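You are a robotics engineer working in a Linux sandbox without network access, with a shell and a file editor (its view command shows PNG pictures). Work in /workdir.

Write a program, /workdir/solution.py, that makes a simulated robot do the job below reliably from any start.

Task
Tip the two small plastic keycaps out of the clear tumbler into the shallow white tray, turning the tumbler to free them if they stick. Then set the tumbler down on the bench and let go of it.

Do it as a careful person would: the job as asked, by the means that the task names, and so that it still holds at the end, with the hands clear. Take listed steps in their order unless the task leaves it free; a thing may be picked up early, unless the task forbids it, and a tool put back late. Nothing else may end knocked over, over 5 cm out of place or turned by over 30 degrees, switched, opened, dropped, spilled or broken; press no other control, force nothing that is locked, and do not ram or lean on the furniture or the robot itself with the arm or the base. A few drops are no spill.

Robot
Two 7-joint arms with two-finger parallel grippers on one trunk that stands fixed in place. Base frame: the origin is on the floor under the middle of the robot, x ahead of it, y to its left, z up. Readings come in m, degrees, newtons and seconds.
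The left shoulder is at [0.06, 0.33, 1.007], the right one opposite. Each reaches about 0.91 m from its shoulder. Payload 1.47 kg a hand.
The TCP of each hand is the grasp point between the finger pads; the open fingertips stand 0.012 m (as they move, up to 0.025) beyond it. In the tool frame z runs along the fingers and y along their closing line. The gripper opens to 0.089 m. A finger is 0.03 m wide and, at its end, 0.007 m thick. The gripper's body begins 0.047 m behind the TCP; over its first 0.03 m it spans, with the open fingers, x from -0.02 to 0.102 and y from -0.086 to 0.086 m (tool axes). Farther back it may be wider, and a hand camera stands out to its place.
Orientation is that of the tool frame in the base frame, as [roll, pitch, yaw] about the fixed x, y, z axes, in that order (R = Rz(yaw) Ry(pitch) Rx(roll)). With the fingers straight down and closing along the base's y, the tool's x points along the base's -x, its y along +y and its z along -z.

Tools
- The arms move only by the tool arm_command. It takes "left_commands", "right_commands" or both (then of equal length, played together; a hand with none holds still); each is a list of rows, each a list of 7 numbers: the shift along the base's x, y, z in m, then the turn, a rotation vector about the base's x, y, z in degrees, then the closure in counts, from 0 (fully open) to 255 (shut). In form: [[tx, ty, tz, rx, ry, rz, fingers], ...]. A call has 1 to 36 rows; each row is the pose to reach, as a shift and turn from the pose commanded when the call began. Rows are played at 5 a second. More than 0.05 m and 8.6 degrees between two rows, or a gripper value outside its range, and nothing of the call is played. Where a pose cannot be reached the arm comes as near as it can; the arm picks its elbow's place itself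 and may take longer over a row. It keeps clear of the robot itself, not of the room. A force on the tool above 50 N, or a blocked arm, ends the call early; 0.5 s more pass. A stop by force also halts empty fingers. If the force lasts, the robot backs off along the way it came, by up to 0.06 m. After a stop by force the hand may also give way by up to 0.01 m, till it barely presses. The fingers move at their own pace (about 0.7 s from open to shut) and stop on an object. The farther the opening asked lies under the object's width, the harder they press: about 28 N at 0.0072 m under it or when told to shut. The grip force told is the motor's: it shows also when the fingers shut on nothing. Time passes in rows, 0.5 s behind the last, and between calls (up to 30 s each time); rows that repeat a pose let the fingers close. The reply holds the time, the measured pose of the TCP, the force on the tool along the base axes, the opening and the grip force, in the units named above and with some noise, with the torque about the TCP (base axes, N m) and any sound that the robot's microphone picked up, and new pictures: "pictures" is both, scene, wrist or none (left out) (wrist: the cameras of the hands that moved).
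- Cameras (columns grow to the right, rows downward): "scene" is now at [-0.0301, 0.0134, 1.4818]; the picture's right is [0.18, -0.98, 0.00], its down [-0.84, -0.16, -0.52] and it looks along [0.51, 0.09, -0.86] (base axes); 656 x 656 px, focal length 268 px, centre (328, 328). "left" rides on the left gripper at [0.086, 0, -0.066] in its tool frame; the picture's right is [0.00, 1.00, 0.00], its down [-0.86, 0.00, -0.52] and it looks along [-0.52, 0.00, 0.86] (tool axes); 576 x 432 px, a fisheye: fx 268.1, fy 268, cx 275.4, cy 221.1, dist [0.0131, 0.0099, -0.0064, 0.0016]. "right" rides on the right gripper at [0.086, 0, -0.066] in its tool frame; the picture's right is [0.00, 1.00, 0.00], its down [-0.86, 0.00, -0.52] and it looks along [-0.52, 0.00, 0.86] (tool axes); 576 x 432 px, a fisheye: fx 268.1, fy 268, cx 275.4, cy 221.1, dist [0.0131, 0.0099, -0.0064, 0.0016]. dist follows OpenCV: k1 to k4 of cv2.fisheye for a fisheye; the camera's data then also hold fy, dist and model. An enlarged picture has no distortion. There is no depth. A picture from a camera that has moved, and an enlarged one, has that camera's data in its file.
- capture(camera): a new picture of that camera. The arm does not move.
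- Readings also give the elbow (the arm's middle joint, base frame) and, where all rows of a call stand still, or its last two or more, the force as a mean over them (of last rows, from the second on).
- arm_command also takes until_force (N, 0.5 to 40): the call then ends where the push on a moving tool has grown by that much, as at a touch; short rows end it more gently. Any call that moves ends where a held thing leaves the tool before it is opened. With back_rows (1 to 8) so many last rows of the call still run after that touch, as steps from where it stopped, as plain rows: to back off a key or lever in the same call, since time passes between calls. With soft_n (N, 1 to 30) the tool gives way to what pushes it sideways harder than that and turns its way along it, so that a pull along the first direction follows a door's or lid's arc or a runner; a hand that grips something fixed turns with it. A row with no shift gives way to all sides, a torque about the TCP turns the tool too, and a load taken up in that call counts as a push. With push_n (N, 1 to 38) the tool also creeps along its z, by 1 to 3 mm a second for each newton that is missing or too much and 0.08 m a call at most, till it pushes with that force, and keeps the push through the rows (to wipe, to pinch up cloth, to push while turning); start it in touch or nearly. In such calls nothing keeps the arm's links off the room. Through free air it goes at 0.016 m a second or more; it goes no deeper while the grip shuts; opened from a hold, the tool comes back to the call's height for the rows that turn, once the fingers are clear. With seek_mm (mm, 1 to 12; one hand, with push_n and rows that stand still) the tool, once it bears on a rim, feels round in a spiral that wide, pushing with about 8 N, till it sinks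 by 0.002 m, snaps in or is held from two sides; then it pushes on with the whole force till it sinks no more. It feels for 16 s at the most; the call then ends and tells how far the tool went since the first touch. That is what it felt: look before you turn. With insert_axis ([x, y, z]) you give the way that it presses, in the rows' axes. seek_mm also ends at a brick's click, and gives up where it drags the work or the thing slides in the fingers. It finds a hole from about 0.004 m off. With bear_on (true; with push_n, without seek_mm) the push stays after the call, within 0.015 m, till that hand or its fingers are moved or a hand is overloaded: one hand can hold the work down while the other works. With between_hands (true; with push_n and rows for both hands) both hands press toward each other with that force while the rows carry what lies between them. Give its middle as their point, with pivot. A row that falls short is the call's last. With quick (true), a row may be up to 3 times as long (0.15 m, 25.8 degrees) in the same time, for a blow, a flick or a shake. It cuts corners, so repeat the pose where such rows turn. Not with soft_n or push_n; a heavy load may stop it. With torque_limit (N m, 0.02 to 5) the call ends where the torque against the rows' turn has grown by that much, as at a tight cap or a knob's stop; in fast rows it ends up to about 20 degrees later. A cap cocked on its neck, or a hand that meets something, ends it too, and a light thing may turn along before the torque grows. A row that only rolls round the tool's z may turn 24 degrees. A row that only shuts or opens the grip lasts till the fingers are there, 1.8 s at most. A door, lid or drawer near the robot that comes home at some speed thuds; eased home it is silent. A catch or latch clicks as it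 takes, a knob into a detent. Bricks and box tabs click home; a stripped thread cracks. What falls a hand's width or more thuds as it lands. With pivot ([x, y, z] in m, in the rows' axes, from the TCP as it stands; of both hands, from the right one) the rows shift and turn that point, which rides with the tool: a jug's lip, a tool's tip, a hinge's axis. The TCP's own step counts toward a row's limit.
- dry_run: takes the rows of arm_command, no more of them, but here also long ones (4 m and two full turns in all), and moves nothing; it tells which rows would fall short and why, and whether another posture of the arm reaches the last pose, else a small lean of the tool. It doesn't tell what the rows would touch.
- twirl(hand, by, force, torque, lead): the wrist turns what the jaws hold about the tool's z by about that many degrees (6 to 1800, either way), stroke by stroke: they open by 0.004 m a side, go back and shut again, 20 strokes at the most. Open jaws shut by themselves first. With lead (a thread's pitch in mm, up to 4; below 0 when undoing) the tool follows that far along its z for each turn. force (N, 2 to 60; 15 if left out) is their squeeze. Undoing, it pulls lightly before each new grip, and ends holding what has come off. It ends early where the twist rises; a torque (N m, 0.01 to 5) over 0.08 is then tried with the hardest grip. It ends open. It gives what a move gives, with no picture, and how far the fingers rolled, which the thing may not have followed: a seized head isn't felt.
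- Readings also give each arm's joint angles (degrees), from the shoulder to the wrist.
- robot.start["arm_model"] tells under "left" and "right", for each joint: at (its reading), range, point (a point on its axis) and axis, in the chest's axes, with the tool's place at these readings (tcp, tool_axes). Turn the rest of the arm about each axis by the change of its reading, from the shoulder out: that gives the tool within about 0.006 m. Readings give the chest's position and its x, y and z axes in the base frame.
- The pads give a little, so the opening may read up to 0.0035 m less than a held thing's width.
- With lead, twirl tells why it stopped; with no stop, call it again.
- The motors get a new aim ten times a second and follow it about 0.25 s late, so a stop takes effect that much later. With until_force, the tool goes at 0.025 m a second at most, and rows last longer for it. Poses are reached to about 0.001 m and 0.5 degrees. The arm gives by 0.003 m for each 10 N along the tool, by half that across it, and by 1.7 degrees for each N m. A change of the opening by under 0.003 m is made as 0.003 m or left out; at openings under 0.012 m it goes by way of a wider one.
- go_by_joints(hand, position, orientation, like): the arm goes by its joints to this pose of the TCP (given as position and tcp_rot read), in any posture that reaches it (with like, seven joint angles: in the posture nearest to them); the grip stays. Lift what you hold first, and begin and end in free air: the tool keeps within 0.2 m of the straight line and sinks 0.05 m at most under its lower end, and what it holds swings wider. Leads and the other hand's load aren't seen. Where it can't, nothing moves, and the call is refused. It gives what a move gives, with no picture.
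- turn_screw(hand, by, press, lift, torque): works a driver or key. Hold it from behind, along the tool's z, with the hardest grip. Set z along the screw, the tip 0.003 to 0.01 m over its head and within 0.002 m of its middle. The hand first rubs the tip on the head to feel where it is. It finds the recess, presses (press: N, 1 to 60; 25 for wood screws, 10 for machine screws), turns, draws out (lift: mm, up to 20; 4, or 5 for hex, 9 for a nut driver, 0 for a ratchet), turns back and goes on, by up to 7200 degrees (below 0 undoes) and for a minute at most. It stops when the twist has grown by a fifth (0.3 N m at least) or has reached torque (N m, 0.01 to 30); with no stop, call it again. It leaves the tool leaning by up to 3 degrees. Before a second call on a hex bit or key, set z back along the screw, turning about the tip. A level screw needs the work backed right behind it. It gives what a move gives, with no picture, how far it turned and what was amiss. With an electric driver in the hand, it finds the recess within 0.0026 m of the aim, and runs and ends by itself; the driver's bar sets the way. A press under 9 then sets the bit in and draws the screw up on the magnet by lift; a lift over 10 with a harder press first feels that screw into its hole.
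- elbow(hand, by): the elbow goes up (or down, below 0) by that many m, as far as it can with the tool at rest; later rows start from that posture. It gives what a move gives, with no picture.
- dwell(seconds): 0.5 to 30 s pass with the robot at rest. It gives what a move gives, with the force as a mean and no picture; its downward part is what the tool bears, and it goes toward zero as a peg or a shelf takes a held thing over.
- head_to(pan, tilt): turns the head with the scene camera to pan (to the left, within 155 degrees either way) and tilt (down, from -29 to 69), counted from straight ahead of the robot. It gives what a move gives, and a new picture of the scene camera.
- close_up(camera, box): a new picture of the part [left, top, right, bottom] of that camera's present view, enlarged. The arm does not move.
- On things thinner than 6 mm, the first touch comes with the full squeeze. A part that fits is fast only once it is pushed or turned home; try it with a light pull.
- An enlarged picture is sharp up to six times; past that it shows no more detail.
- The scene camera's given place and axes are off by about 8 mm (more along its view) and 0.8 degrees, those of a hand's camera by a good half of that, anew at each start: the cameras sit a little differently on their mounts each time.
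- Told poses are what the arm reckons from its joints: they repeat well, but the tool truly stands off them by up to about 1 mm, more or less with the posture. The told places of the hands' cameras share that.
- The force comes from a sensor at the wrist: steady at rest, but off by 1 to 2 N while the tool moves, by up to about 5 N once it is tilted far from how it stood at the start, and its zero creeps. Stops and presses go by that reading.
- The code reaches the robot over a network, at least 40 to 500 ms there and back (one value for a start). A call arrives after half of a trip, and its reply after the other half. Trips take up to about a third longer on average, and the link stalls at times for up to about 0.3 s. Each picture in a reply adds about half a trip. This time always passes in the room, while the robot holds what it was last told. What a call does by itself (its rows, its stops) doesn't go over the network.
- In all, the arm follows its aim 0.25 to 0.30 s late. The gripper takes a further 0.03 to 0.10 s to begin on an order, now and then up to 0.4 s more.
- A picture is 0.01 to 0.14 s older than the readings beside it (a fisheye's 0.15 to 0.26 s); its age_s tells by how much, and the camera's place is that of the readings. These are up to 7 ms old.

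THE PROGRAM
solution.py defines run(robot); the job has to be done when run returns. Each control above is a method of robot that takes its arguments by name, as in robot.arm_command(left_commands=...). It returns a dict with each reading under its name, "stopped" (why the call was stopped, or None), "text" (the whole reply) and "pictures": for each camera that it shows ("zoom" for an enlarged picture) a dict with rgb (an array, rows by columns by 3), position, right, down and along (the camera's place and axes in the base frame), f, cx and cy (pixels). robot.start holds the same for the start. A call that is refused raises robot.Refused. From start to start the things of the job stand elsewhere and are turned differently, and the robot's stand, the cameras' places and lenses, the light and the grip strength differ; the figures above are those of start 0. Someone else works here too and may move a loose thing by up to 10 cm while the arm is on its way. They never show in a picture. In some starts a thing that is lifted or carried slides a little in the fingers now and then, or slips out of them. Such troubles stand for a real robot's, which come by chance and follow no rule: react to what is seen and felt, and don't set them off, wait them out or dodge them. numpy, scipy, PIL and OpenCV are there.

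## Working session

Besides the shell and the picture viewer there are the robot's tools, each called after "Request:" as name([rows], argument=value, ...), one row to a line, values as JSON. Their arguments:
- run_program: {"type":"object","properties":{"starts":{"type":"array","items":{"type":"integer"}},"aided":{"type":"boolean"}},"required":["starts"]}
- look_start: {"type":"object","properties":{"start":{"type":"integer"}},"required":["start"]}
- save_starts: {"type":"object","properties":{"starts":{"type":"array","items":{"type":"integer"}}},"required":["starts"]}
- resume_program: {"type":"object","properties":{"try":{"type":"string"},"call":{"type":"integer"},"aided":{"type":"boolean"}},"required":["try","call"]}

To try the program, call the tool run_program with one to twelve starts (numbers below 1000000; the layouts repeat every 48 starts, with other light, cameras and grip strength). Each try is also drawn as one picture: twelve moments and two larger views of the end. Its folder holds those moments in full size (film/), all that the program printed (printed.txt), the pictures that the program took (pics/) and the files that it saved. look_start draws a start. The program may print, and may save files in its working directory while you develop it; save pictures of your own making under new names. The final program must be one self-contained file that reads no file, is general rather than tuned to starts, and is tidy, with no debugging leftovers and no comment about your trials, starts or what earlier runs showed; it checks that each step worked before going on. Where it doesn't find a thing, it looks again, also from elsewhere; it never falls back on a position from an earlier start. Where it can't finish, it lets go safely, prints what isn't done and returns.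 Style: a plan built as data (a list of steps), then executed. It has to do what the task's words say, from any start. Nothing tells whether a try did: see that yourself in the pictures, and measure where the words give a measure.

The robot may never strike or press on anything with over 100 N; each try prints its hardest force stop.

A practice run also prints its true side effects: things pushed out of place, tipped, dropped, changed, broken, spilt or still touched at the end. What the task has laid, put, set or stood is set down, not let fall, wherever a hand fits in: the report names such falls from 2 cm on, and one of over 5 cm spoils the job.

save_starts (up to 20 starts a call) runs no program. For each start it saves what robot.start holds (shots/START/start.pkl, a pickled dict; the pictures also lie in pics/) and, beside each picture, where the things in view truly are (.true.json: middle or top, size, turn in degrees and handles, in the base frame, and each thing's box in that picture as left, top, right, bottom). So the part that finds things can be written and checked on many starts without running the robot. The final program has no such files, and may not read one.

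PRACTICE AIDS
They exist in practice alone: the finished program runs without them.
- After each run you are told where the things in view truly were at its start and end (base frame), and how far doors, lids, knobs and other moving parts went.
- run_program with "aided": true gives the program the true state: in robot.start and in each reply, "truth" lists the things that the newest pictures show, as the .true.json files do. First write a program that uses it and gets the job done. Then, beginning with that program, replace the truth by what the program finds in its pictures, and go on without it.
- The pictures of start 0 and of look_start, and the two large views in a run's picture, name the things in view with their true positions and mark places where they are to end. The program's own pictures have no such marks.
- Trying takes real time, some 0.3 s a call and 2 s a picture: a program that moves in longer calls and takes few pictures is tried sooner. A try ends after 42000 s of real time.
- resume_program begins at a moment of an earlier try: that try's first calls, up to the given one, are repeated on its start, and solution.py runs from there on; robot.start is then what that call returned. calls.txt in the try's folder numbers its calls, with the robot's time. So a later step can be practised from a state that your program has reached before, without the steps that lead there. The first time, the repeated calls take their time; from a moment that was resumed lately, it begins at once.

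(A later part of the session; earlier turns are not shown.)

```bash
cd /workdir && cat build.sh && ./build.sh final && wc -l solution.py && ls runs | tail -20 && diff solution.py final_a.py | head -200
```

```text
#!/bin/bash
cd /workdir
cat src/a_geom.py src/b_view.py src/c_plan.py src/d_hand.py src/e_job.py > solution.py
[ "$1" = final ] || cat src/z_dev.py $2 >> solution.py
python3 -c "import ast;ast.parse(open('solution.py').read())" && python3 -m pyflakes solution.py 2>/dev/null; wc -l solution.py
1156 solution.py
1156 solution.py
018_start36
018_start37
019_start299
019_start300
019_start301
019_start302
019_start303
019_start304
019_start305
019_start307
019_start316
019_start317
019_start318
019_start321
020_start321
021_start339
021_start343
021_start357
021_start364
021_start369
456,458c456,457
< def caps_in_cup(view, held):
<     """The keycaps on the bottom of the held tumbler, in its frame. A coloured thing behind it may pass for one."""
<     cup = view.tool @ held.inverse()
---
> def caps_in_cup(view, cup):
>     """The keycaps on the bottom of a tumbler that has bare wood below it."""
461,462c460
<     caps = find_caps(view, places, visible & (np.linalg.norm(CAP_GRID, axis=-1) < CUP_FOOT - 0.005), ON_WOOD)
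<     return {colour: (place - cup.p) @ cup.R for colour, place in caps.items()}
---
>     return find_caps(view, places, visible & (np.linalg.norm(CAP_GRID, axis=-1) < CUP_FOOT - 0.005), ON_WOOD)
1022,1044d1019
<     def pour_out(self, marks):
<         """Pour slowly and low, so that the keycaps do not hop out."""
<         for tilt, above in ((74, 0.012), (86, 0.005), (TILT_BRINK, 0.0)):
<             self.lean(tilt, above=above, degrees=2.5 if tilt < TILT_BRINK else 0.6)
<             self.watch(tray=tilt < 80)
<         self.tipped = True
<         for tilt, twist in marks:
<             self.lean(tilt, twist, degrees=1.5 if twist else 0.2 if tilt <= TILT_POUR else 1.0)
<             self.watch()
< 
<     def tilt_back(self):
<         """Lean the tumbler back, counting the keycaps in the tray. True if a missing one rides along in the tumbler."""
<         self.hand.go([self.hand.pose.shifted(0.02 * UP)], length=0.0015)
<         for tilt in (TILT_LOW, 76):
<             self.lean(tilt, above=0.02, degrees=3.0)
<             view, _ = self.watch(caps=True)
<         before = caps_in_cup(view, self.held)
<         self.hand.go([look_pose(self.ground, self.pour, self.held)], length=0.014, degrees=4.0)
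<         view, _ = self.watch(tray=True, caps=True)
<         after = caps_in_cup(view, self.held)
<         return any(np.linalg.norm(after[colour] - before[colour]) < 0.008
<                    for colour in self.missing() if colour in before and colour in after)
< 
1046,1050c1021,1036
<         """Pour; while a keycap sticks in the tumbler, pour again, more steeply and turning it."""
<         self.pour_out(self.pours.pop(0))
<         while self.tilt_back() and self.pours:
<             self.carry()
<             self.pour_out(self.pours.pop(0))
---
>         """Pour slowly and low, so that the keycaps do not hop out; then count them, and pour again if need be."""
>         while self.missing() and self.pours:
>             self.mind_grip()
>             for tilt, above in ((74, 0.012), (86, 0.005), (TILT_BRINK, 0.0)):
>                 self.lean(tilt, above=above, degrees=2.5 if tilt < TILT_BRINK else 0.6)
>                 self.watch(tray=tilt < 80)
>             self.tipped = True
>             for tilt, twist in self.pours.pop(0):
>                 self.lean(tilt, twist, degrees=1.5 if twist else 0.2 if tilt <= TILT_POUR else 1.0)
>                 self.watch()
>             self.hand.go([self.hand.pose.shifted(0.02 * UP)], length=0.0015)
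>             for tilt in (TILT_LOW, 76):
>                 self.lean(tilt, above=0.02, degrees=3.0)
>                 self.watch(caps=True)
>             self.hand.go([look_pose(self.ground, self.pour, self.held)], length=0.014, degrees=4.0)
>             self.watch(tray=True, caps=True)
1077c1063
<         left = caps_in_cup(view, self.held)
---
>         left = caps_in_cup(view, view.tool @ self.held.inverse())
```

```bash
cd /workdir && sed -n 1,420p solution.py
```

```text
"""Tip two keycaps out of a clear tumbler into a shallow tray, then set the tumbler down."""
from collections import namedtuple

import cv2
import numpy as np
from scipy import ndimage
from scipy.spatial.transform import Rotation

# Sizes of the things (m).
BENCH = 0.74                      # nominal height of the bench; measured anew by the hand's camera
CUP_HEIGHT, CUP_TOP, CUP_FOOT, CUP_FLOOR = 0.092, 0.039, 0.0345, 0.012
TRAY_HALF, TRAY_CORNER = np.array([0.0675, 0.0475]), 0.010
TRAY_HEIGHT, TRAY_FLOOR, TRAY_WALL = 0.014, 0.004, 0.003
CAP_SIZE = 0.016

# The keycaps, and by how much each is at least bluer than the tray and than the bench.
CAPS = ("orange", "blue")
ON_WHITE, ON_WOOD = {"orange": -0.7, "blue": 0.145}, {"orange": -0.5, "blue": 0.46}

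# The grip: from the side, fingers pointing a little down, camera above the rim.
GRIP_PITCH, GRIP_HEIGHT, GRIP_SHORT = 18.0, 0.038, 0.004
OPEN, SHUT = 0, 255
HELD_WIDTH = (0.066, 0.083)       # opening of the fingers on the tumbler
CARRY_HEIGHT = 0.038              # of the tumbler's foot: clear of the tray even after sliding in the fingers

# Tilts of the tumbler (degrees): for looking at the tray, just before the keycaps may slide,
# from which on the rim sinks no further, and to end a pour.
TILT_LOOK, TILT_BRINK, TILT_LOW, TILT_POUR = 58.0, 92.0, 98.0, 113.0

HEAD_DOUBT = 0.035                # how far off the head's camera may place a thing

UP = np.array([0.0, 0.0, 1.0])
SIDE = {"left": 1.0, "right": -1.0}

# Outline of the hand in the tool frame: x, y, z and the radius round that point.
# In this order: fingers and body, camera, the box opposite it, connector, wrist.
HAND_SHAPE = np.array(
    [[i * x, j * y, z, r] for i in (-1, 1) for j in (-1, 1) for x, y, z, r in (
        (0.015, 0.044, 0.018, 0.0), (0.015, 0.048, 0.003, 0.0), (0.016, 0.052, -0.012, 0.0),
        (0.016, 0.058, -0.027, 0.0), (0.016, 0.071, -0.042, 0.0), (0.012, 0.082, -0.055, 0.002),
        (0.012, 0.082, -0.075, 0.002), (0.0, 0.018, -0.11, 0.04))]
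    + [[x, j * 0.018, z, 0.003] for j in (-1, 1) for x in (0.072, 0.106) for z in (-0.05, -0.095)]
    + [[-0.055, j * 0.016, z, 0.002] for j in (-1, 0, 1) for z in (-0.091, -0.125)]
    + [[0.0, j * 0.045, -0.177, 0.012] for j in (-1, 1)]
    + [[0.0, 0.0, z, 0.047] for z in (-0.16, -0.205, -0.25)])


class Trouble(Exception):
    """A step did not have the effect that it should have had."""


# ---------------------------------------------------------------- geometry

def turn(axis, degrees):
    """Rotation matrix, or a stack of them, about a base axis."""
    vector = np.multiply.outer(np.radians(degrees), np.eye(3)["xyz".index(axis)])
    return Rotation.from_rotvec(vector).as_matrix()


def apply(rot, vector):
    return np.einsum("...ij,...j->...i", rot, vector)


def transposed(rot):
    return np.swapaxes(rot, -1, -2)


def bearing(vector):
    return np.degrees(np.arctan2(vector[..., 1], vector[..., 0]))


def level(degrees):
    """Horizontal unit vector with this bearing."""
    return turn("z", degrees)[..., 0]


class Pose(namedtuple("Pose", "p R")):
    """A place and its axes; both may be stacks."""

    def __matmul__(self, other):
        return Pose(self.p + apply(self.R, other.p), self.R @ other.R)

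    def inverse(self):
        return Pose(-apply(transposed(self.R), self.p), transposed(self.R))

    def shifted(self, by):
        return Pose(self.p + by, self.R)

    def at_height(self, z):
        return Pose(self.p * (1 - UP) + z * UP, self.R)

    def pick(self, index):
        return Pose(self.p[index], self.R[index])

    def place(self, points):
        return self.p[..., None, :] + points @ transposed(self.R)

    def toward(self, other, part):
        swing = Rotation.from_matrix(other.R @ transposed(self.R)).as_rotvec()
        return Pose(self.p + (other.p - self.p) * part, Rotation.from_rotvec(swing * part).as_matrix() @ self.R)

    def gap(self, other):
        """Distance (m) and angle (degrees) to another pose."""
        angle = Rotation.from_matrix(other.R @ transposed(self.R)).magnitude()
        return np.linalg.norm(other.p - self.p, axis=-1), np.degrees(angle)

    def tilt(self):
        return np.degrees(np.arccos(np.clip(self.R[..., 2, 2], -1, 1)))


def between(start, end, count):
    return [start.toward(end, k / count) for k in range(1, count + 1)]


# The tool in the tumbler's frame, whose origin is the middle of its foot and whose z is its axis.
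GRIP = Pose(np.array([-GRIP_SHORT, 0.0, GRIP_HEIGHT]), turn("y", GRIP_PITCH - 90) @ turn("x", 180))
CUP_SHAPE = np.array([(CUP_FOOT + (CUP_TOP - CUP_FOOT) * h) * level(a) + CUP_HEIGHT * h * UP
                      for h in np.linspace(0, 1, 11) for a in range(0, 360, 15)])


def tray_distance(tray, points):
    """How far the points lie outside the tray's outline, seen from above (below 0: inside)."""
    over = np.abs((points - tray.p) @ tray.R)[..., :2] - (TRAY_HALF - TRAY_CORNER)
    return np.linalg.norm(np.maximum(over, 0), axis=-1) + np.minimum(over.max(-1), 0) - TRAY_CORNER


class Ground(namedtuple("Ground", "tray caps")):
    """The bench with the tray on it, and the keycaps (colour: place) known to lie in the tray."""

    def height(self, points, doubt=0.006):
        """The height of what lies below the points, if the tray's wall may be off by the doubt."""
        distance = tray_distance(self.tray, points)
        wall = TRAY_HEIGHT - np.maximum(np.abs(distance + TRAY_WALL / 2) - doubt, 0)
        height = np.maximum(wall, np.where(distance < 0, TRAY_FLOOR, 0.0))
        for cap in self.caps.values():
            near = np.linalg.norm((points - cap)[..., :2], axis=-1) < CAP_SIZE
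            height = np.maximum(height, near * (TRAY_FLOOR + CAP_SIZE))
        return self.tray.p[2] + height

    def hand_rise(self, tool, doubt=0.006):
        """How far the tool has to go up (below 0: may go down) for the hand to be just clear."""
        hand = tool.place(HAND_SHAPE[:, :3])
        return (self.height(hand, doubt) + 0.004 + HAND_SHAPE[:, 3] - hand[..., 2]).max(-1)

    def rise(self, tool, held):
        """The same for the hand together with the tumbler in it."""
        glass = (tool @ held.inverse()).place(CUP_SHAPE)
        return np.maximum((self.height(glass) + 0.0025 - glass[..., 2]).max(-1), self.hand_rise(tool))

    def aloft(self, tool, held):
        """The tool's pose moved up or down to the height for carrying the tumbler."""
        lowest = (tool @ held.inverse()).place(CUP_SHAPE)[..., 2].min(-1)
        rise = np.maximum(self.tray.p[2] + CARRY_HEIGHT - lowest, self.rise(tool, held) + 0.012)
        return tool.shifted(np.multiply.outer(rise, UP))


# ---------------------------------------------------------------- pictures

class View:
    """A picture with its camera. A mount is the camera's offset from its given place: shift and turn."""

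    def __init__(self, picture, tool=None):
        self.rgb = picture["rgb"].astype(np.float32)
        self.tool = tool
        self.camera = Pose(np.array(picture["position"], float),
                           np.array([picture["right"], picture["down"], picture["along"]], float).T)
        self.focal = np.array([picture["f"], picture.get("fy", picture["f"])])
        self.centre = np.array([picture["cx"], picture["cy"]])
        self.dist = picture["dist"] if picture.get("model") == "fisheye" else None
        self.mount = np.zeros(6)
        self.grey = self.rgb.mean(2)
        smooth = cv2.GaussianBlur(self.rgb, (0, 0), 0.7) + 4
        self.blueness = np.log(smooth[..., 2] / smooth[..., 0])

    def project(self, points, mount=None):
        mount = self.mount if mount is None else mount
        camera = self.camera @ Pose(mount[:3], Rotation.from_rotvec(mount[3:]).as_matrix())
        local = (points - camera.p) @ camera.R
        if self.dist is None:
            return local[..., :2] / np.maximum(local[..., 2:], 1e-3) * self.focal + self.centre
        off = np.maximum(np.linalg.norm(local[..., :2], axis=-1, keepdims=True), 1e-9)
        angle = np.minimum(np.arctan2(off, local[..., 2:]), 1.6)
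        bent = angle * (1 + sum(k * angle ** (2 * n + 2) for n, k in enumerate(self.dist)))
        return local[..., :2] / off * bent * self.focal + self.centre

    @staticmethod
    def sample(image, pixels):
        """The image at a two-dimensional array of pixels; 0 outside it."""
        return cv2.remap(image.astype(np.float32, copy=False), pixels.astype(np.float32), None, cv2.INTER_LINEAR)

    def dark_lines(self, width):
        """How much darker each pixel is than both of its sides, for lines under this many pixels wide."""
        log = np.log(cv2.GaussianBlur(self.grey, (0, 0), 0.6) + 12)
        disc = cv2.getStructuringElement(cv2.MORPH_ELLIPSE, (width, width))
        return cv2.GaussianBlur(cv2.morphologyEx(log, cv2.MORPH_BLACKHAT, disc), (0, 0), width / 10)

    def paleness(self):
        """Blueness of what is bright: high on the white tray, low on the wood."""
        return cv2.GaussianBlur(self.blueness * (self.grey > 45) - 0.5 * (self.grey <= 45), (0, 0), 0.6)

    def clear(self, *blocks):
        """Mask of the pixels that show the room, less the outlines of the given point sets."""
        mask = np.zeros(self.grey.shape, np.uint8)
        mask[4:-4, 4:-4] = 1
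        if self.dist is not None:
            rows, columns = np.indices(mask.shape)
            mask[np.hypot(columns - self.centre[0], rows - self.centre[1]) > 1.04 * self.focal[0]] = 0
            mask[int(self.centre[1] + 0.62 * self.focal[1]):] = 0
        for points in blocks:
            hull = cv2.convexHull(self.project(points).round().astype(np.int32))
            cv2.fillConvexPoly(mask, hull, 0)
            cv2.polylines(mask, [hull], True, 0, 7)
        return mask

    def fingers(self):
        """The outlines of the two fingers of the hand that carries this camera."""
        if self.tool is None:
            return []
        shape = HAND_SHAPE[(HAND_SHAPE[:, 3] == 0) & (HAND_SHAPE[:, 1] > 0), :3]
        shape = np.r_[shape + [0, 0.007, 0], shape * [1, 0, 1] + [0, 0.042, 0]]
        return [self.tool.place(shape * [1, side, 1]) for side in (-1, 1)]


Fit = namedtuple("Fit", "values doubt support seen")


def fit_outline(view, outline, guess, spread, image, least, reaches, mask, line=False):
    """Fit a model's outline to the image's lines, or to its steps down towards the outside.

    outline(values) gives pixels on the outline and pixels just ahead of them. The result holds the
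    values, their standard errors, the share of the visible outline that the image bears out, and the
    share of the outline that is visible.
    """
    values, spread = np.array(guess, float), np.array(spread, float)
    for reach in reaches:
        pixels, ahead = outline(values)
        normal = (ahead - pixels)[:, ::-1] * [-1, 1]
        normal /= np.maximum(np.linalg.norm(normal, axis=1, keepdims=True), 1e-9)
        steps = np.arange(-reach, reach + 0.1, 0.25)
        probes = pixels[:, None] + steps[:, None] * normal[:, None]
        if line:
            response = view.sample(image, probes)
        else:
            response = view.sample(image, probes - normal[:, None]) - view.sample(image, probes + normal[:, None])
        response = response * (view.sample(mask, probes) > 0.99)
        best = np.argmax(response * (1 - 0.4 * (steps / reach) ** 2), axis=1)
        visible = view.sample(mask, pixels[None])[0] > 0.99
        found = visible & (response[np.arange(len(best)), best] > least)
        target = pixels + steps[best, None] * normal

        def misses(trial):
            return ((outline(trial)[0] - target) * normal).sum(1)

        for _ in range(3):
            miss = misses(values)
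            slopes = np.array([(misses(values + 0.01 * step) - miss) / 0.01 for step in np.diag(spread)]).T
            weight = 0.25 * found / (1 + (miss / max(reach / 4, 0.8)) ** 2) ** 2
            pull = slopes.T @ (weight * miss) + (values - guess) / spread
            variance = np.linalg.inv(slopes.T @ (weight[:, None] * slopes) + np.eye(len(values)))
            values -= spread * (variance @ pull)
    support = (found & (np.abs(misses(values)) < 1.8)).sum() / max(visible.sum(), 1)
    return Fit(values, spread * np.sqrt(np.diag(variance)), support, visible.mean())


def fit_mount(view, width):
    """Where the hand's camera truly sits, from the edges of the open fingers in its picture."""
    corners = np.array([[0.015, 0.0065, 0.012], [0.015, 0.003, 0.012], [0.011, 0, 0.012], [-0.012, 0, 0.012],
                        [-0.015, 0, 0.008], [-0.015, 0, -0.022]]) + [0, width / 2, 0]
    edges = [np.linspace(a, b, n) for a, b, n in zip(corners[::2], corners[1::2], (8, 20, 20))]
    points = np.concatenate(edges)
    ahead = np.concatenate([edge + 0.01 * (edge[-1] - edge[0]) for edge in edges])
    points, ahead = np.r_[points, ahead * [1, -1, 1]], np.r_[ahead, points * [1, -1, 1]]
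    both = view.tool.place(np.array([points, ahead]))
    darkness = -np.minimum(cv2.GaussianBlur(view.grey, (0, 0), 0.8), 130)
    return fit_outline(view, lambda mount: view.project(both, mount), np.zeros(6), [0.004] * 3 + [0.006] * 3,
                       darkness, 8, (24, 24, 12, 6, 3), np.ones_like(darkness))


def circle(radius, height, count):
    """Points round the tumbler's axis, and points just ahead of them."""
    return np.array([radius * level(np.arange(count) * 360 / count + ahead) + height * UP for ahead in (0, 1)])


# The dark lines in the glass: its rim from afar; its rim and the edge of its floor from between the fingers.
RIM = circle(CUP_TOP - 0.0005, CUP_HEIGHT, 120)
RIM_AND_FLOOR = np.hstack([circle(CUP_TOP - 0.0016, CUP_HEIGHT, 120), circle(CUP_FOOT - 0.0023, CUP_FLOOR, 60)])


def fit_standing_cup(view, cup, spread):
    """The middle of the upright tumbler's foot, from the dark line of its rim."""
    return fit_outline(view, lambda foot: view.project(foot + RIM), cup, spread, view.dark_lines(11), 0.04,
                       (12, 8, 4, 3), view.clear(*view.fingers()), line=True)


def fit_held_cup(view, last):
    """The tool's pose in the frame of the tumbler between its fingers, and the fit."""
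    def held(values):
        return Pose(GRIP.p + values[..., :3], Rotation.from_rotvec(values[..., 3:]).as_matrix() @ GRIP.R)

    def pixels(values, points):
        return view.project((view.tool @ held(values).inverse()).place(points))

    lines = np.maximum(view.dark_lines(15), view.dark_lines(7))
    capped = np.minimum(lines, 0.2)
    ridges = cv2.GaussianBlur(capped, (0, 0), 3) - cv2.GaussianBlur(capped, (0, 0), 12)
    grid = np.stack(np.meshgrid(np.arange(-0.018, 0.0181, 0.002), 0, np.arange(-0.009, 0.051, 0.003), 0,
                                np.radians(np.arange(-45, 45.1, 3)), 0), axis=-1).reshape(-1, 6)
    anywhere = grid[np.argmax(view.sample(ridges, pixels(grid, RIM_AND_FLOOR[0, ::3])).mean(1))]
    as_before = np.r_[last.p - GRIP.p, Rotation.from_matrix(last.R @ GRIP.R.T).as_rotvec()] * [1, 0, 1, 0, 1, 0]
    spread = (0.01, 0.0015, 0.01, 0.04, 0.2, 0.001)
    fits = [fit_outline(view, lambda values: pixels(values, RIM_AND_FLOOR), guess, spread, lines, 0.05,
                        (14, 8, 5, 4), view.clear(), line=True) for guess in (as_before, anywhere)]
    fit = fits[int(fits[1].support > fits[0].support + 0.04)]
    return held(fit.values), fit


def tray_outline():
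    """Points round the tray's upper edge, and the outward direction at each."""
    inner, points, outward = TRAY_HALF - TRAY_CORNER, [], []
    for quarter, signs in enumerate(((1, 1), (-1, 1), (-1, -1), (1, -1))):
        corner, last = np.r_[inner * signs, 0], np.r_[inner * (signs[1], -signs[0]), 0]
        count = int(np.linalg.norm(corner - last) / 0.004)
        points += [*np.linspace(last, corner, count), corner, corner]
        outward += [level(90 * quarter + angle) for angle in [0] * count + [30, 60]]
    return np.array(points) + TRAY_CORNER * np.array(outward), np.array(outward)


TRAY_EDGE, TRAY_OUTWARD = tray_outline()

# Doubt about the tray's pose before the hand has seen it, and what is added from one view to the next.
TRAY_UNSEEN, TRAY_DRIFT = np.array([0.015, 0.015, 0.0015, 5.0]), np.array([0.002, 0.002, 0.001, 1.5])


def fit_tray(view, tray, spread, blocks=()):
    """The tray's pose from its outline against the wood, and the fit. Spread: along its axes, then of its yaw."""
    def pose(values):
        return tray @ Pose(values[:3], turn("z", values[3]))

    facing = (((view.camera.p - tray.p) @ tray.R - TRAY_EDGE) * TRAY_OUTWARD).sum(1, keepdims=True) > 0
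    edge = TRAY_EDGE + np.where(facing, -0.001 * TRAY_OUTWARD, (TRAY_HEIGHT - 0.0013) * UP)
    both = np.array([edge, edge + 0.0005 * np.cross(UP, TRAY_OUTWARD)])
    fit = fit_outline(view, lambda values: view.project(pose(values).place(both)), np.zeros(4), spread,
                      view.paleness(), 0.07, (14, 8, 4, 3), view.clear(*view.fingers(), *blocks))
    return pose(fit.values), fit


def follow_tray(view, tray, doubt, bench, blocks):
    """The tray's pose and the doubt about it, brought up to date by a view from the hand."""
    doubt = np.hypot(doubt, TRAY_DRIFT)
    near, fit = fit_tray(view, tray.at_height(bench), doubt, blocks)
    if fit.seen < 0.2:
        return tray, doubt
    elsewhere = fit.support < 0.92 and find_tray(view, near.p, 0.125, blocks)
    if elsewhere:
        elsewhere, other = fit_tray(view, elsewhere.at_height(bench), TRAY_UNSEEN, blocks)
        if other.support > max(fit.support + 0.08, 0.85):
            return elsewhere, other.doubt
    return (near, fit.doubt) if fit.support > 0.75 else (tray, TRAY_UNSEEN)


def peaks(score, count, apart):
    """Indices of the highest cells that are the highest within this many cells."""
    rows, columns = np.nonzero(score == ndimage.maximum_filter(score, 2 * apart + 1))
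    order = np.argsort(-score[rows, columns])[:count]
    return list(zip(rows[order], columns[order]))


def square(cell, count):
    """Level grid of points round the origin."""
    steps = np.arange(-count, count + 1) * cell
    return np.stack([*np.meshgrid(steps, steps), np.zeros((len(steps),) * 2)], axis=-1)


def find_tray(view, middle, half, blocks=()):
    """The tray's pose, searched for on the bench round the middle; None if it does not show."""
    cell, lift = 0.003, TRAY_HEIGHT / 2 * UP
    places = middle + lift + square(cell, round(half / cell))
    pixels = view.project(places)
    seen = (view.sample(view.clear(*view.fingers(), *blocks), pixels) > 0.99).astype(np.float32)
    if seen.sum() < 500:
        return None
    paleness = view.sample(view.paleness(), pixels)
    pale = np.clip((paleness - np.percentile(paleness[seen > 0], 25) - 0.15) / 0.15, 0, 1) * seen
    yaws, scores = np.arange(0, 180, 7.5), []
    for yaw in yaws:
        distance = tray_distance(Pose(np.zeros(3), turn("z", yaw)), square(cell, 32))
        zones = (distance < -0.003, abs(distance + 0.008) < 0.005, abs(distance - 0.011) < 0.005)
        score = 0
        for weight, zone in zip((0.4, 0.6, -1), zones):
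            total, share = (cv2.filter2D(image, -1, zone / zone.sum(), borderType=cv2.BORDER_CONSTANT)
                            for image in (pale, seen))
            score = score + weight * total / np.maximum(share, 0.45 if weight > 0 else 0.1)
        scores.append(score)
    best, yaw = np.max(scores, axis=0), yaws[np.argmax(scores, axis=0)]
    found = []
    for index in peaks(best, 6, 10):
        guess = Pose(places[index] - lift, turn("z", yaw[index]))
        tray, fit = fit_tray(view, guess, (0.015, 0.015, 0.008, 6), blocks)
        off = abs(tray.p[2] - middle[2]) / np.linalg.norm(view.camera.p - tray.p)
        if best[index] > 0.6 and fit.support > 0.7 and fit.seen > 0.35 and off < 0.045 and fit.doubt[2] < 0.0065:
            found.append((fit.support + fit.seen, tray))
    return max(found, key=lambda pair: pair[0])[1] if found else None


def find_cup(view, middle, half):
    """The foot of the upright tumbler, searched for round the middle; None if it does not show."""
    cell, scales = 0.0015, np.array([0.955, 1.0, 1.045])
    places = middle + CUP_HEIGHT * UP + square(cell, round(half / cell))
    lines = view.sample(np.minimum(view.dark_lines(11), 0.15) * view.clear(*view.fingers()), view.project(places))
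    radius, scores = np.linalg.norm(square(cell, 36), axis=-1), []
    for scale in scales:
        off = np.abs(radius - scale * CUP_TOP)
        ring, beside = np.exp(-(off / 0.002) ** 2), np.exp(-((off - 0.007) / 0.003) ** 2)
        kernel = ring / ring.sum() - beside / beside.sum()
        scores.append(cv2.filter2D(lines, -1, kernel, borderType=cv2.BORDER_CONSTANT))
    best, scale = np.max(scores, axis=0), scales[np.argmax(scores, axis=0)]
    for index in peaks(best, 4, 12):
        ray = (places[index] - view.camera.p) / scale[index]
        doubt = max(0.03 * np.linalg.norm(ray), 0.01)
        fit = fit_standing_cup(view, view.camera.p + ray - CUP_HEIGHT * UP, [doubt] * 3)
```

```bash
cd /workdir && sed -n 420,800p solution.py
```

```text
        fit = fit_standing_cup(view, view.camera.p + ray - CUP_HEIGHT * UP, [doubt] * 3)
        grey = view.sample(view.grey, view.project(fit.values + CUP_HEIGHT * UP + square(cell, 36)))
        see_through = np.median(grey[radius < CUP_TOP - 0.006]) > 0.72 * np.median(grey[radius > CUP_TOP + 0.006])
        if best[index] > 0.048 and fit.support > 0.7 and fit.seen > 0.5 and see_through \
                and abs(fit.values[2] - middle[2]) < 2.5 * doubt:
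            return fit.values
    return None


CAP_GRID = square(0.001, 70) + CAP_SIZE / 3 * UP


def find_caps(view, places, inside, contrasts):
    """The keycaps that stand out from the floor at those of the places that are inside, as colour: place."""
    if inside.sum() < 1500:
        return {}
    blueness = cv2.GaussianBlur(view.sample(view.blueness, view.project(places)), (0, 0), 1.0)
    shade = np.where(inside, blueness, np.median(blueness[inside]))
    shade -= ndimage.zoom(ndimage.median_filter(shade[::4, ::4], 15), len(shade) / len(shade[::4]), order=1)
    caps = {}
    for colour, contrast in contrasts.items():
        blobs, count = ndimage.label(ndimage.binary_opening(shade / contrast > 0.6, np.ones((5, 5))))
        best = 1.0
        for blob in (blobs == n for n in range(1, count + 1)):
            strength = np.percentile(shade[blob] / contrast, 80)
            if 50 < blob.sum() < 900 and strength > best:
                caps[colour], best = places[blob].mean(0), strength
    return caps


def caps_in_tray(view, tray, blocks=()):
    places = tray.place(CAP_GRID + TRAY_FLOOR * UP)
    visible = view.sample(view.clear(*view.fingers(), *blocks), view.project(places)) > 0.99
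    return find_caps(view, places, visible & (tray_distance(tray, places) < -0.005), ON_WHITE)


def caps_in_cup(view, held):
    """The keycaps on the bottom of the held tumbler, in its frame. A coloured thing behind it may pass for one."""
    cup = view.tool @ held.inverse()
    places = cup.place(CAP_GRID + CUP_FLOOR * UP)
    visible = view.sample(view.clear(), view.project(places)) > 0.99
    caps = find_caps(view, places, visible & (np.linalg.norm(CAP_GRID, axis=-1) < CUP_FOOT - 0.005), ON_WOOD)
    return {colour: (place - cup.p) @ cup.R for colour, place in caps.items()}


class Clutter:
    """What a view from the head shows on the bench besides bare wood, the tumbler and the tray."""

    def __init__(self, view, cup, tray):
        self.view, self.bench = view, tray.p[2]
        colour = np.log(cv2.GaussianBlur(view.rgb, (0, 0), 1.2) + 4)
        pixels = view.project((cup + tray.p) / 2 + square(0.005, 25))
        wood = np.median(view.sample(colour, pixels).reshape(-1, 3), axis=0)
        change = colour - wood
        bare = (np.ptp(change, axis=2) < 0.16) & (np.abs(change.mean(2)) < 0.6)
        walls = np.r_[TRAY_EDGE, TRAY_EDGE + TRAY_HEIGHT * UP]
        bare |= (view.clear(cup + CUP_SHAPE, tray.place(walls)) == 0) & (view.clear() > 0)
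        regions, _ = ndimage.label(ndimage.binary_opening(bare, np.ones((5, 5))))
        top = np.argwhere(regions == np.argmax(np.bincount(regions[regions > 0])))[:, ::-1]
        self.top = cv2.fillConvexPoly(np.zeros(bare.shape, np.float32), cv2.convexHull(top.astype(np.int32)), 1)
        self.things = ndimage.binary_dilation(ndimage.binary_opening(~bare, np.ones((2, 2))), iterations=5)
        self.feet = self.things & ndimage.binary_erosion(self.top, iterations=12)

    def shift(self, by):
        """Allow for the head's view having placed everything short by this much."""
        self.view.camera, self.bench = self.view.camera.shifted(by), self.bench + by[2]

    def on_bench(self, points):
        return self.view.project(points * (1 - UP) + self.bench * UP)

    def cost(self, poses, held):
        """A penalty for stacks of tool poses at which hand or tumbler may be inside some other thing."""
        hits = 0
        for tool in poses:
            points = tool.place(np.r_[HAND_SHAPE[:, :3], held.inverse().place(CUP_SHAPE[::5])])
            points[:, :len(HAND_SHAPE), 2] -= HAND_SHAPE[:, 3]
            hits = hits + (self.view.sample(self.feet, self.on_bench(points))
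                           * self.view.sample(self.things, self.view.project(points))).sum(1)
        return 0.8 * np.tanh(hits / 6)

    def is_free(self, spots):
        """Whether the tumbler would stand on bare wood, well in from the edge, at each of these spots."""
        disc = np.concatenate([radius * level(np.arange(0, 360, 20)) for radius in (0.01, 0.025, 0.04, 0.05)])
        return self.view.sample(self.top * ~self.things, self.on_bench(spots[:, None] + disc)).min(1) > 0.5


# ---------------------------------------------------------------- planning

class ArmModel:
    """Kinematics of one arm, for many postures at once."""

    def __init__(self, start, side):
        model = start["arm_model"][side]
        chest = Pose(np.array(start["chest position"]), np.array(start["chest axes"]).T)
        self.at = np.radians(model["at"])
        self.low, self.high = np.radians(model["range"]).T
        self.points = chest.place(np.array(model["point"]))
        axes = np.array(model["axis"]) @ chest.R.T
        self.axes = axes / np.linalg.norm(axes, axis=1, keepdims=True)
        self.cross = np.array([np.cross(np.eye(3), axis) for axis in self.axes])
        self.tool = chest @ Pose(np.array(model["tcp"]), np.array(model["tool_axes"]).T)
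        self.shoulder = self.points[0]
        self.span = np.linalg.norm(np.diff(self.points[[0, 3, 4]], axis=0), axis=1).sum()
        wrist = (self.tool.p - self.points[4]) @ self.tool.R
        self.hand_length, self.wrist_offset = wrist[2], np.linalg.norm(wrist[:2])

    def forward(self, joints):
        """The tool's pose, and a point and the direction of each joint's axis."""
        change = (joints - self.at)[:, :, None, None]
        turns = np.eye(3) + np.sin(change) * self.cross + (1 - np.cos(change)) * (self.cross @ self.cross)
        rot, shift = np.tile(np.eye(3), (len(joints), 1, 1)), 0.0
        points, axes = np.empty((2, len(joints), 7, 3))
        for j in range(7):
            points[:, j], axes[:, j] = rot @ self.points[j] + shift, rot @ self.axes[j]
            rot = rot @ turns[:, j]
            shift = points[:, j] - rot @ self.points[j]
        return Pose(rot @ self.tool.p + shift, rot @ self.tool.R), points, axes

    def solve(self, joints, goal, rounds=4):
        """The nearest joints that reach the goal, and what is left of the error."""
        for _ in range(rounds):
            tool, points, axes = self.forward(joints)
            twist = Rotation.from_matrix(goal.R @ transposed(tool.R)).as_rotvec()
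            error = np.concatenate([goal.p - tool.p, 0.3 * twist], axis=1)
            rates = np.concatenate([np.cross(axes, tool.p[:, None] - points), 0.3 * axes], axis=2)
            step = (rates @ np.linalg.solve(transposed(rates) @ rates + 1e-4 * np.eye(6), error[..., None]))[..., 0]
            step /= np.maximum(1, np.abs(step).max(1, keepdims=True) / 0.4)
            joints = np.clip(joints + step, self.low, self.high)
        return joints, np.linalg.norm(error, axis=1)

    def strain(self, joints, bench):
        """0 for an easy posture, growing as it nears a limit, the trunk or the bench; inf if barred."""
        _, points, axes = self.forward(joints)
        elbow, wrist = points[:, 3], points[:, 4]
        margins = np.array([
            (np.minimum(joints - self.low, self.high - joints).min(1) - 0.08) / 0.35,
            (np.radians(125) - joints[:, 5]) / 0.35,
            (self.span - np.linalg.norm(wrist - self.shoulder, axis=1) - 0.002) / 0.025,
            (wrist[:, 2] - 0.065 - 0.04 * np.abs(axes[:, 5, 2]) - bench) / 0.035,
            (elbow[:, 2] - 0.15 - bench) / 0.08,
            (np.linalg.norm(elbow[:, :2], axis=1) - 0.13) / 0.05]).min(0)
        return np.where(margins > 0, np.maximum(1 - margins, 0) ** 2, np.inf)

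    def follow(self, joints, path, bench):
        """Joints at the end of the path, and the cost of following it."""
        worst, travel = np.zeros((2, len(joints)))
        joints = joints.copy()
        for pose in path:
            live = np.flatnonzero(np.isfinite(worst))
            if not len(live):
                break
            goal = Pose(np.broadcast_to(pose.p, (len(joints), 3)), np.broadcast_to(pose.R, (len(joints), 3, 3)))
            moved, error = self.solve(joints[live], goal.pick(live))
            travel[live] += np.linalg.norm(moved - joints[live], axis=1)
            worst[live] = np.maximum(worst[live], np.where(error < 0.001, self.strain(moved, bench), np.inf))
            joints[live] = moved
        return joints, worst + 0.04 * travel


# Where the rim's lowest point is held (tray frame), where the mouth points (from the tray's x)
# and how far the hand is turned about the tumbler's axis (0: on top of it).
Pour = namedtuple("Pour", "spot heading spin")


def pour_pose(ground, pour, tilt, held, above=0.0):
    """Tool pose that holds the tumbler at this tilt, as low over the tray as hand and tumbler fit."""
    tray = ground.tray
    axes = tray.R @ turn("z", pour.heading) @ turn("y", tilt) @ turn("z", pour.spin)
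    lip = CUP_TOP * level(-pour.spin) + CUP_HEIGHT * UP
    tool = Pose(tray.p + apply(tray.R, pour.spot) - apply(axes, lip), axes) @ held
    return tool.shifted(np.multiply.outer(ground.rise(tool, held) + above, UP))


def lip_height(tool, held):
    """Height of the rim's lowest point."""
    cup = tool @ held.inverse()
    return cup.p[..., 2] + CUP_HEIGHT * cup.R[..., 2, 2] - CUP_TOP * np.sin(np.radians(cup.tilt()))


def pour_options(ground, held):
    """Ways to pour, each with its risk that a keycap hops out: a high drop or little room ahead."""
    grid = np.array([(x, y, heading, spin) for x in np.linspace(-0.04, 0.04, 7) for y in (-0.018, 0.0, 0.018)
                     for heading in range(0, 360, 15) for spin in range(-60, 61, 15)])
    spot = np.c_[grid[:, :2], np.zeros(len(grid))]
    room = []
    for fan, weight in ((0, 1.0), (-25, 1.15), (25, 1.15), (-70, 1.9), (70, 1.9), (180, 2.6)):
        way = level(grid[:, 2] + fan)[:, :2]
        ahead = ((TRAY_HALF - TRAY_WALL) - np.sign(way) * spot[:, :2]) / np.maximum(np.abs(way), 1e-6)
        room.append(weight * ahead.min(1))
    room = np.min(room, axis=0)
    keep = room > 0.045
    pours = Pour(spot[keep], grid[keep, 2], grid[keep, 3])
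    drop = lip_height(pour_pose(ground, pours, TILT_LOW, held), held) - ground.tray.p[2] - TRAY_FLOOR
    return pours, 5 * (drop + 0.008) / room[keep]


def swung(arm, start, place):
    """The start pose carried level to above this place, turning with the arm about its shoulder."""
    swing = bearing(place - arm.shoulder) - bearing(start.p - arm.shoulder)
    return Pose(place * (1 - UP) + start.p * UP, turn("z", swing) @ start.R)


def carry_path(arm, start, end):
    """Swing the tumbler over to the tray, then lean it."""
    over = swung(arm, start, end.p)
    return between(start, over, 4) + between(over, end, 6)


def look_pose(ground, pour, held):
    """Leaning over the tray, with the keycaps still safe in the tumbler and the tray in the camera's view."""
    return ground.aloft(pour_pose(ground, pour, TILT_LOOK, held), held)


def tipping_path(ground, pour, held):
    return [look_pose(ground, pour, held)] + [
        pour_pose(ground, pour, tilt, held) for tilt in np.linspace(TILT_LOOK + 14, TILT_POUR, 5)]


def rank_pours(arm, joints, starts, costs, ground, held, clutter, most):
    """Pairs of a start (with its joints and cost so far) and a pour, cheapest first: (cost, start's index, pour)."""
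    pours, risk = pour_options(ground, held)
    low = pour_pose(ground, pours, TILT_BRINK, held)
    risk = risk + clutter.cost([low], held)
    stretch = np.linalg.norm(low.p - arm.hand_length * low.R[:, :, 2] - arm.shoulder, axis=1) - arm.span
    order = np.argsort(np.where(stretch < arm.wrist_offset, risk + 25 * np.maximum(stretch + 0.02, 0), np.inf))
    _, first = np.unique(np.c_[pours.heading, pours.spin][order], axis=0, return_index=True)
    chosen = order[np.sort(first)][:most]
    pours = Pour(*(field[chosen] for field in pours))
    i, k = (index.ravel() for index in np.indices((len(joints), len(chosen))))
    look, *tipping = (pose.pick(k) for pose in tipping_path(ground, pours, held))
    carrying = carry_path(arm, starts.pick(i), look)
    total = arm.follow(joints[i], carrying + tipping, ground.tray.p[2])[1] + costs[i] + risk[chosen][k]
    live = np.flatnonzero(np.isfinite(total))
    if len(live):
        total[live] += clutter.cost([pose.pick(live) for pose in carrying[1::2]], held)
    return [(total[n], i[n], Pour(*(field[k[n]] for field in pours))) for n in live[np.argsort(total[live])][:200]]


def approach_poses(cup, yaw):
    """Tool poses for the grip, just short of it, and high above that."""
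    grip = Pose(cup, turn("z", yaw)) @ GRIP
    near = grip.shifted(0.02 * UP - 0.075 * level(yaw))
    return grip, near, near.shifted(0.18 * UP - 0.02 * level(yaw))


def grip_options(arm, cup, ground, clutter):
    """Distinct ways for this arm to grip the tumbler: yaw, joints at the grip and high above it, cost."""
    random = np.random.default_rng(0)
    yaw = np.repeat(bearing(cup - arm.shoulder) + np.arange(-45, 46, 15), 60)
    seeds = random.uniform(arm.low, arm.high, (len(yaw), 7))
    seeds[:, :4] = np.radians([30, 65, -20, 90]) + random.normal(0, 0.5, (len(yaw), 4))
    grip, near, high = approach_poses(cup, yaw)
    joints, _ = arm.solve(seeds, grip, 30)
    above, cost = arm.follow(joints, [grip] + between(grip, near, 2) + between(near, high, 3), cup[2])
    cost += clutter.cost([grip, near], GRIP) + 0.1 * (ground.hand_rise(grip, HEAD_DOUBT) > 0)
    order = np.argsort(cost)[:np.isfinite(cost).sum()]
    _, first = np.unique(np.c_[yaw, np.round(joints[:, [2, 4, 6]] / 0.8)][order], axis=0, return_index=True)
    keep = order[np.sort(first)][:40]
    return yaw[keep], joints[keep], above[keep], cost[keep]


Grip = namedtuple("Grip", "cost side yaw joints")


def rank_grips(arms, cup, ground, clutter):
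    """Hands, sides of approach and postures from which a pour can be reached, best first."""
    grips = []
    for side, arm in arms.items():
        yaw, joints, above, cost = grip_options(arm, cup, ground, clutter)
        if len(yaw):
            lifted = approach_poses(cup, yaw)[0].shifted(CARRY_HEIGHT * UP)
            ranked = rank_pours(arm, joints, lifted, cost, ground, GRIP, clutter, 70)
            grips += {i: Grip(total, side, yaw[i], above[i]) for total, i, _ in reversed(ranked)}.values()
    return sorted(grips, key=lambda grip: grip.cost)


# ---------------------------------------------------------------- moving

class Hand:
    """One arm: keeps its newest readings, takes pictures and plays paths of tool poses."""

    def __init__(self, robot, side):
        self.robot, self.side, self.fingers = robot, side, OPEN
        self.model = ArmModel(robot.start, side)
        self.mount = np.zeros(6)
        self.read(robot.start)

    def read(self, reply):
        name = self.side + "_"
        self.pose = Pose(np.array(reply[name + "position"], float),
                         Rotation.from_euler("xyz", reply[name + "tcp_rot"], degrees=True).as_matrix())
        self.joints = np.radians([reply[name + "joint angles"]])
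        self.width = reply[name + "gripper_width"]
        self.stopped = reply["stopped"]

    def look(self):
        """A view from the hand's camera; open fingers in it tell how the camera sits."""
        view = View(self.robot.capture(camera=self.side)["pictures"][self.side], self.pose)
        if self.fingers == OPEN and not self.mount.any():
            fit = fit_mount(view, self.width)
            self.mount = fit.values if fit.support > 0.9 else self.mount
        view.mount = self.mount
        return view

    def steps(self, path, length, degrees):
        """Poses that pass along the path in even steps no longer than those given."""
        path = [self.pose] + list(path)
        gaps = np.array([a.gap(b) for a, b in zip(path, path[1:])]) / (length, degrees)
        ends = np.r_[0, np.cumsum(gaps.max(1) + 1e-6)]
        marks = np.linspace(0, ends[-1], int(ends[-1]) + 2)[1:]
        parts = np.interp(marks, ends, np.arange(len(path))).clip(0, len(path) - 1 - 1e-9)
        return [path[int(part)].toward(path[int(part) + 1], part % 1) for part in parts]

    def rows(self, poses):
        return {self.side + "_commands": [
            [*map(float, pose.p - self.pose.p),
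             *map(float, Rotation.from_matrix(pose.R @ self.pose.R.T).as_rotvec(degrees=True)), self.fingers]
            for pose in poses]}

    def move(self, path, length=0.025, degrees=5.0, **options):
        """Follow the path, in rows no longer than given. True if the tool got to its end."""
        poses = self.steps(path, length, degrees)
        poses.append(poses[-1])
        for first in range(0, len(poses), 36):
            self.read(self.robot.arm_command(**self.rows(poses[first:first + 36]), pictures="none", **options))
            if self.stopped:
                return False
        distance, angle = self.pose.gap(poses[-1])
        return distance < 0.004 and angle < 2.0

    def go(self, path, **options):
        """Follow a path that has to be free."""
        if not self.move(path, **options):
            raise Trouble(f"the {self.side} hand did not get there ({self.stopped or 'out of reach'})")

    def can_follow(self, path):
        return not any("fall short" in key for key in self.robot.dry_run(**self.rows(path)))

    def is_easy(self, path, bench):
        """Whether the arm stays off its limits and off the bench along the path."""
        return np.isfinite(self.model.follow(self.joints, path, bench)[1][0])

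    def set_fingers(self, closure):
        self.fingers = closure
        self.read(self.robot.arm_command(**self.rows([self.pose] * 3), pictures="none"))

    def go_by_joints(self, pose, joints):
        """Go to the pose in the posture nearest to these joints. False if the robot has no way there."""
        orientation = Rotation.from_matrix(pose.R).as_euler("xyz", degrees=True)
        try:
            self.read(self.robot.go_by_joints(hand=self.side, position=pose.p.tolist(),
                                              orientation=orientation.tolist(), like=np.degrees(joints).tolist()))
        except self.robot.Refused:
            return False
        if self.stopped:
            raise Trouble(f"the {self.side} arm was stopped ({self.stopped})")
        return True

    def swing(self, outward):
        """Turn the whole arm about its shoulder, till it points this many degrees outward."""
        shoulder = self.model.shoulder
        angle = SIDE[self.side] * outward - bearing(self.pose.p - shoulder)
        if abs(angle) > 3:
            turns = [Pose(shoulder, turn("z", part)) for part in np.linspace(0, angle, 8)]
            self.move([about @ self.pose.shifted(-shoulder) for about in turns], 0.045, 8.0)


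# ---------------------------------------------------------------- the job

WORK_MIDDLE, WORK_HALF = np.array([0.62, 0.0, BENCH]), 0.42
HEAD_LOOKS = [(0, 45), (20, 42), (-20, 42)]           # pan and tilt
PARKED, LOOKOUT = 50.0, -20.0                         # how far outward an idle arm points
LEG = (0.042, 18.0)                                   # longest way (m, degrees) that the tumbler is carried unseen
CLEAR_HEIGHT = 0.235                                  # from which on an empty hand may swing freely
LIP_LEAST = TRAY_FLOOR + 0.0045                       # lowest height of the rim over the bench while pouring
REGRIPS, ROUNDS = 4, 8                                # most new grips after a slide; most runs through the plan

# A pour is a list of marks: the tumbler's tilt, and how far it is turned about its own axis.
# The later ones, for keycaps that stick, go steeper and turn it to and fro.
POURS = [
    [(tilt, 0) for tilt in np.arange(TILT_BRINK + 3, TILT_POUR + 1, 3)],
```

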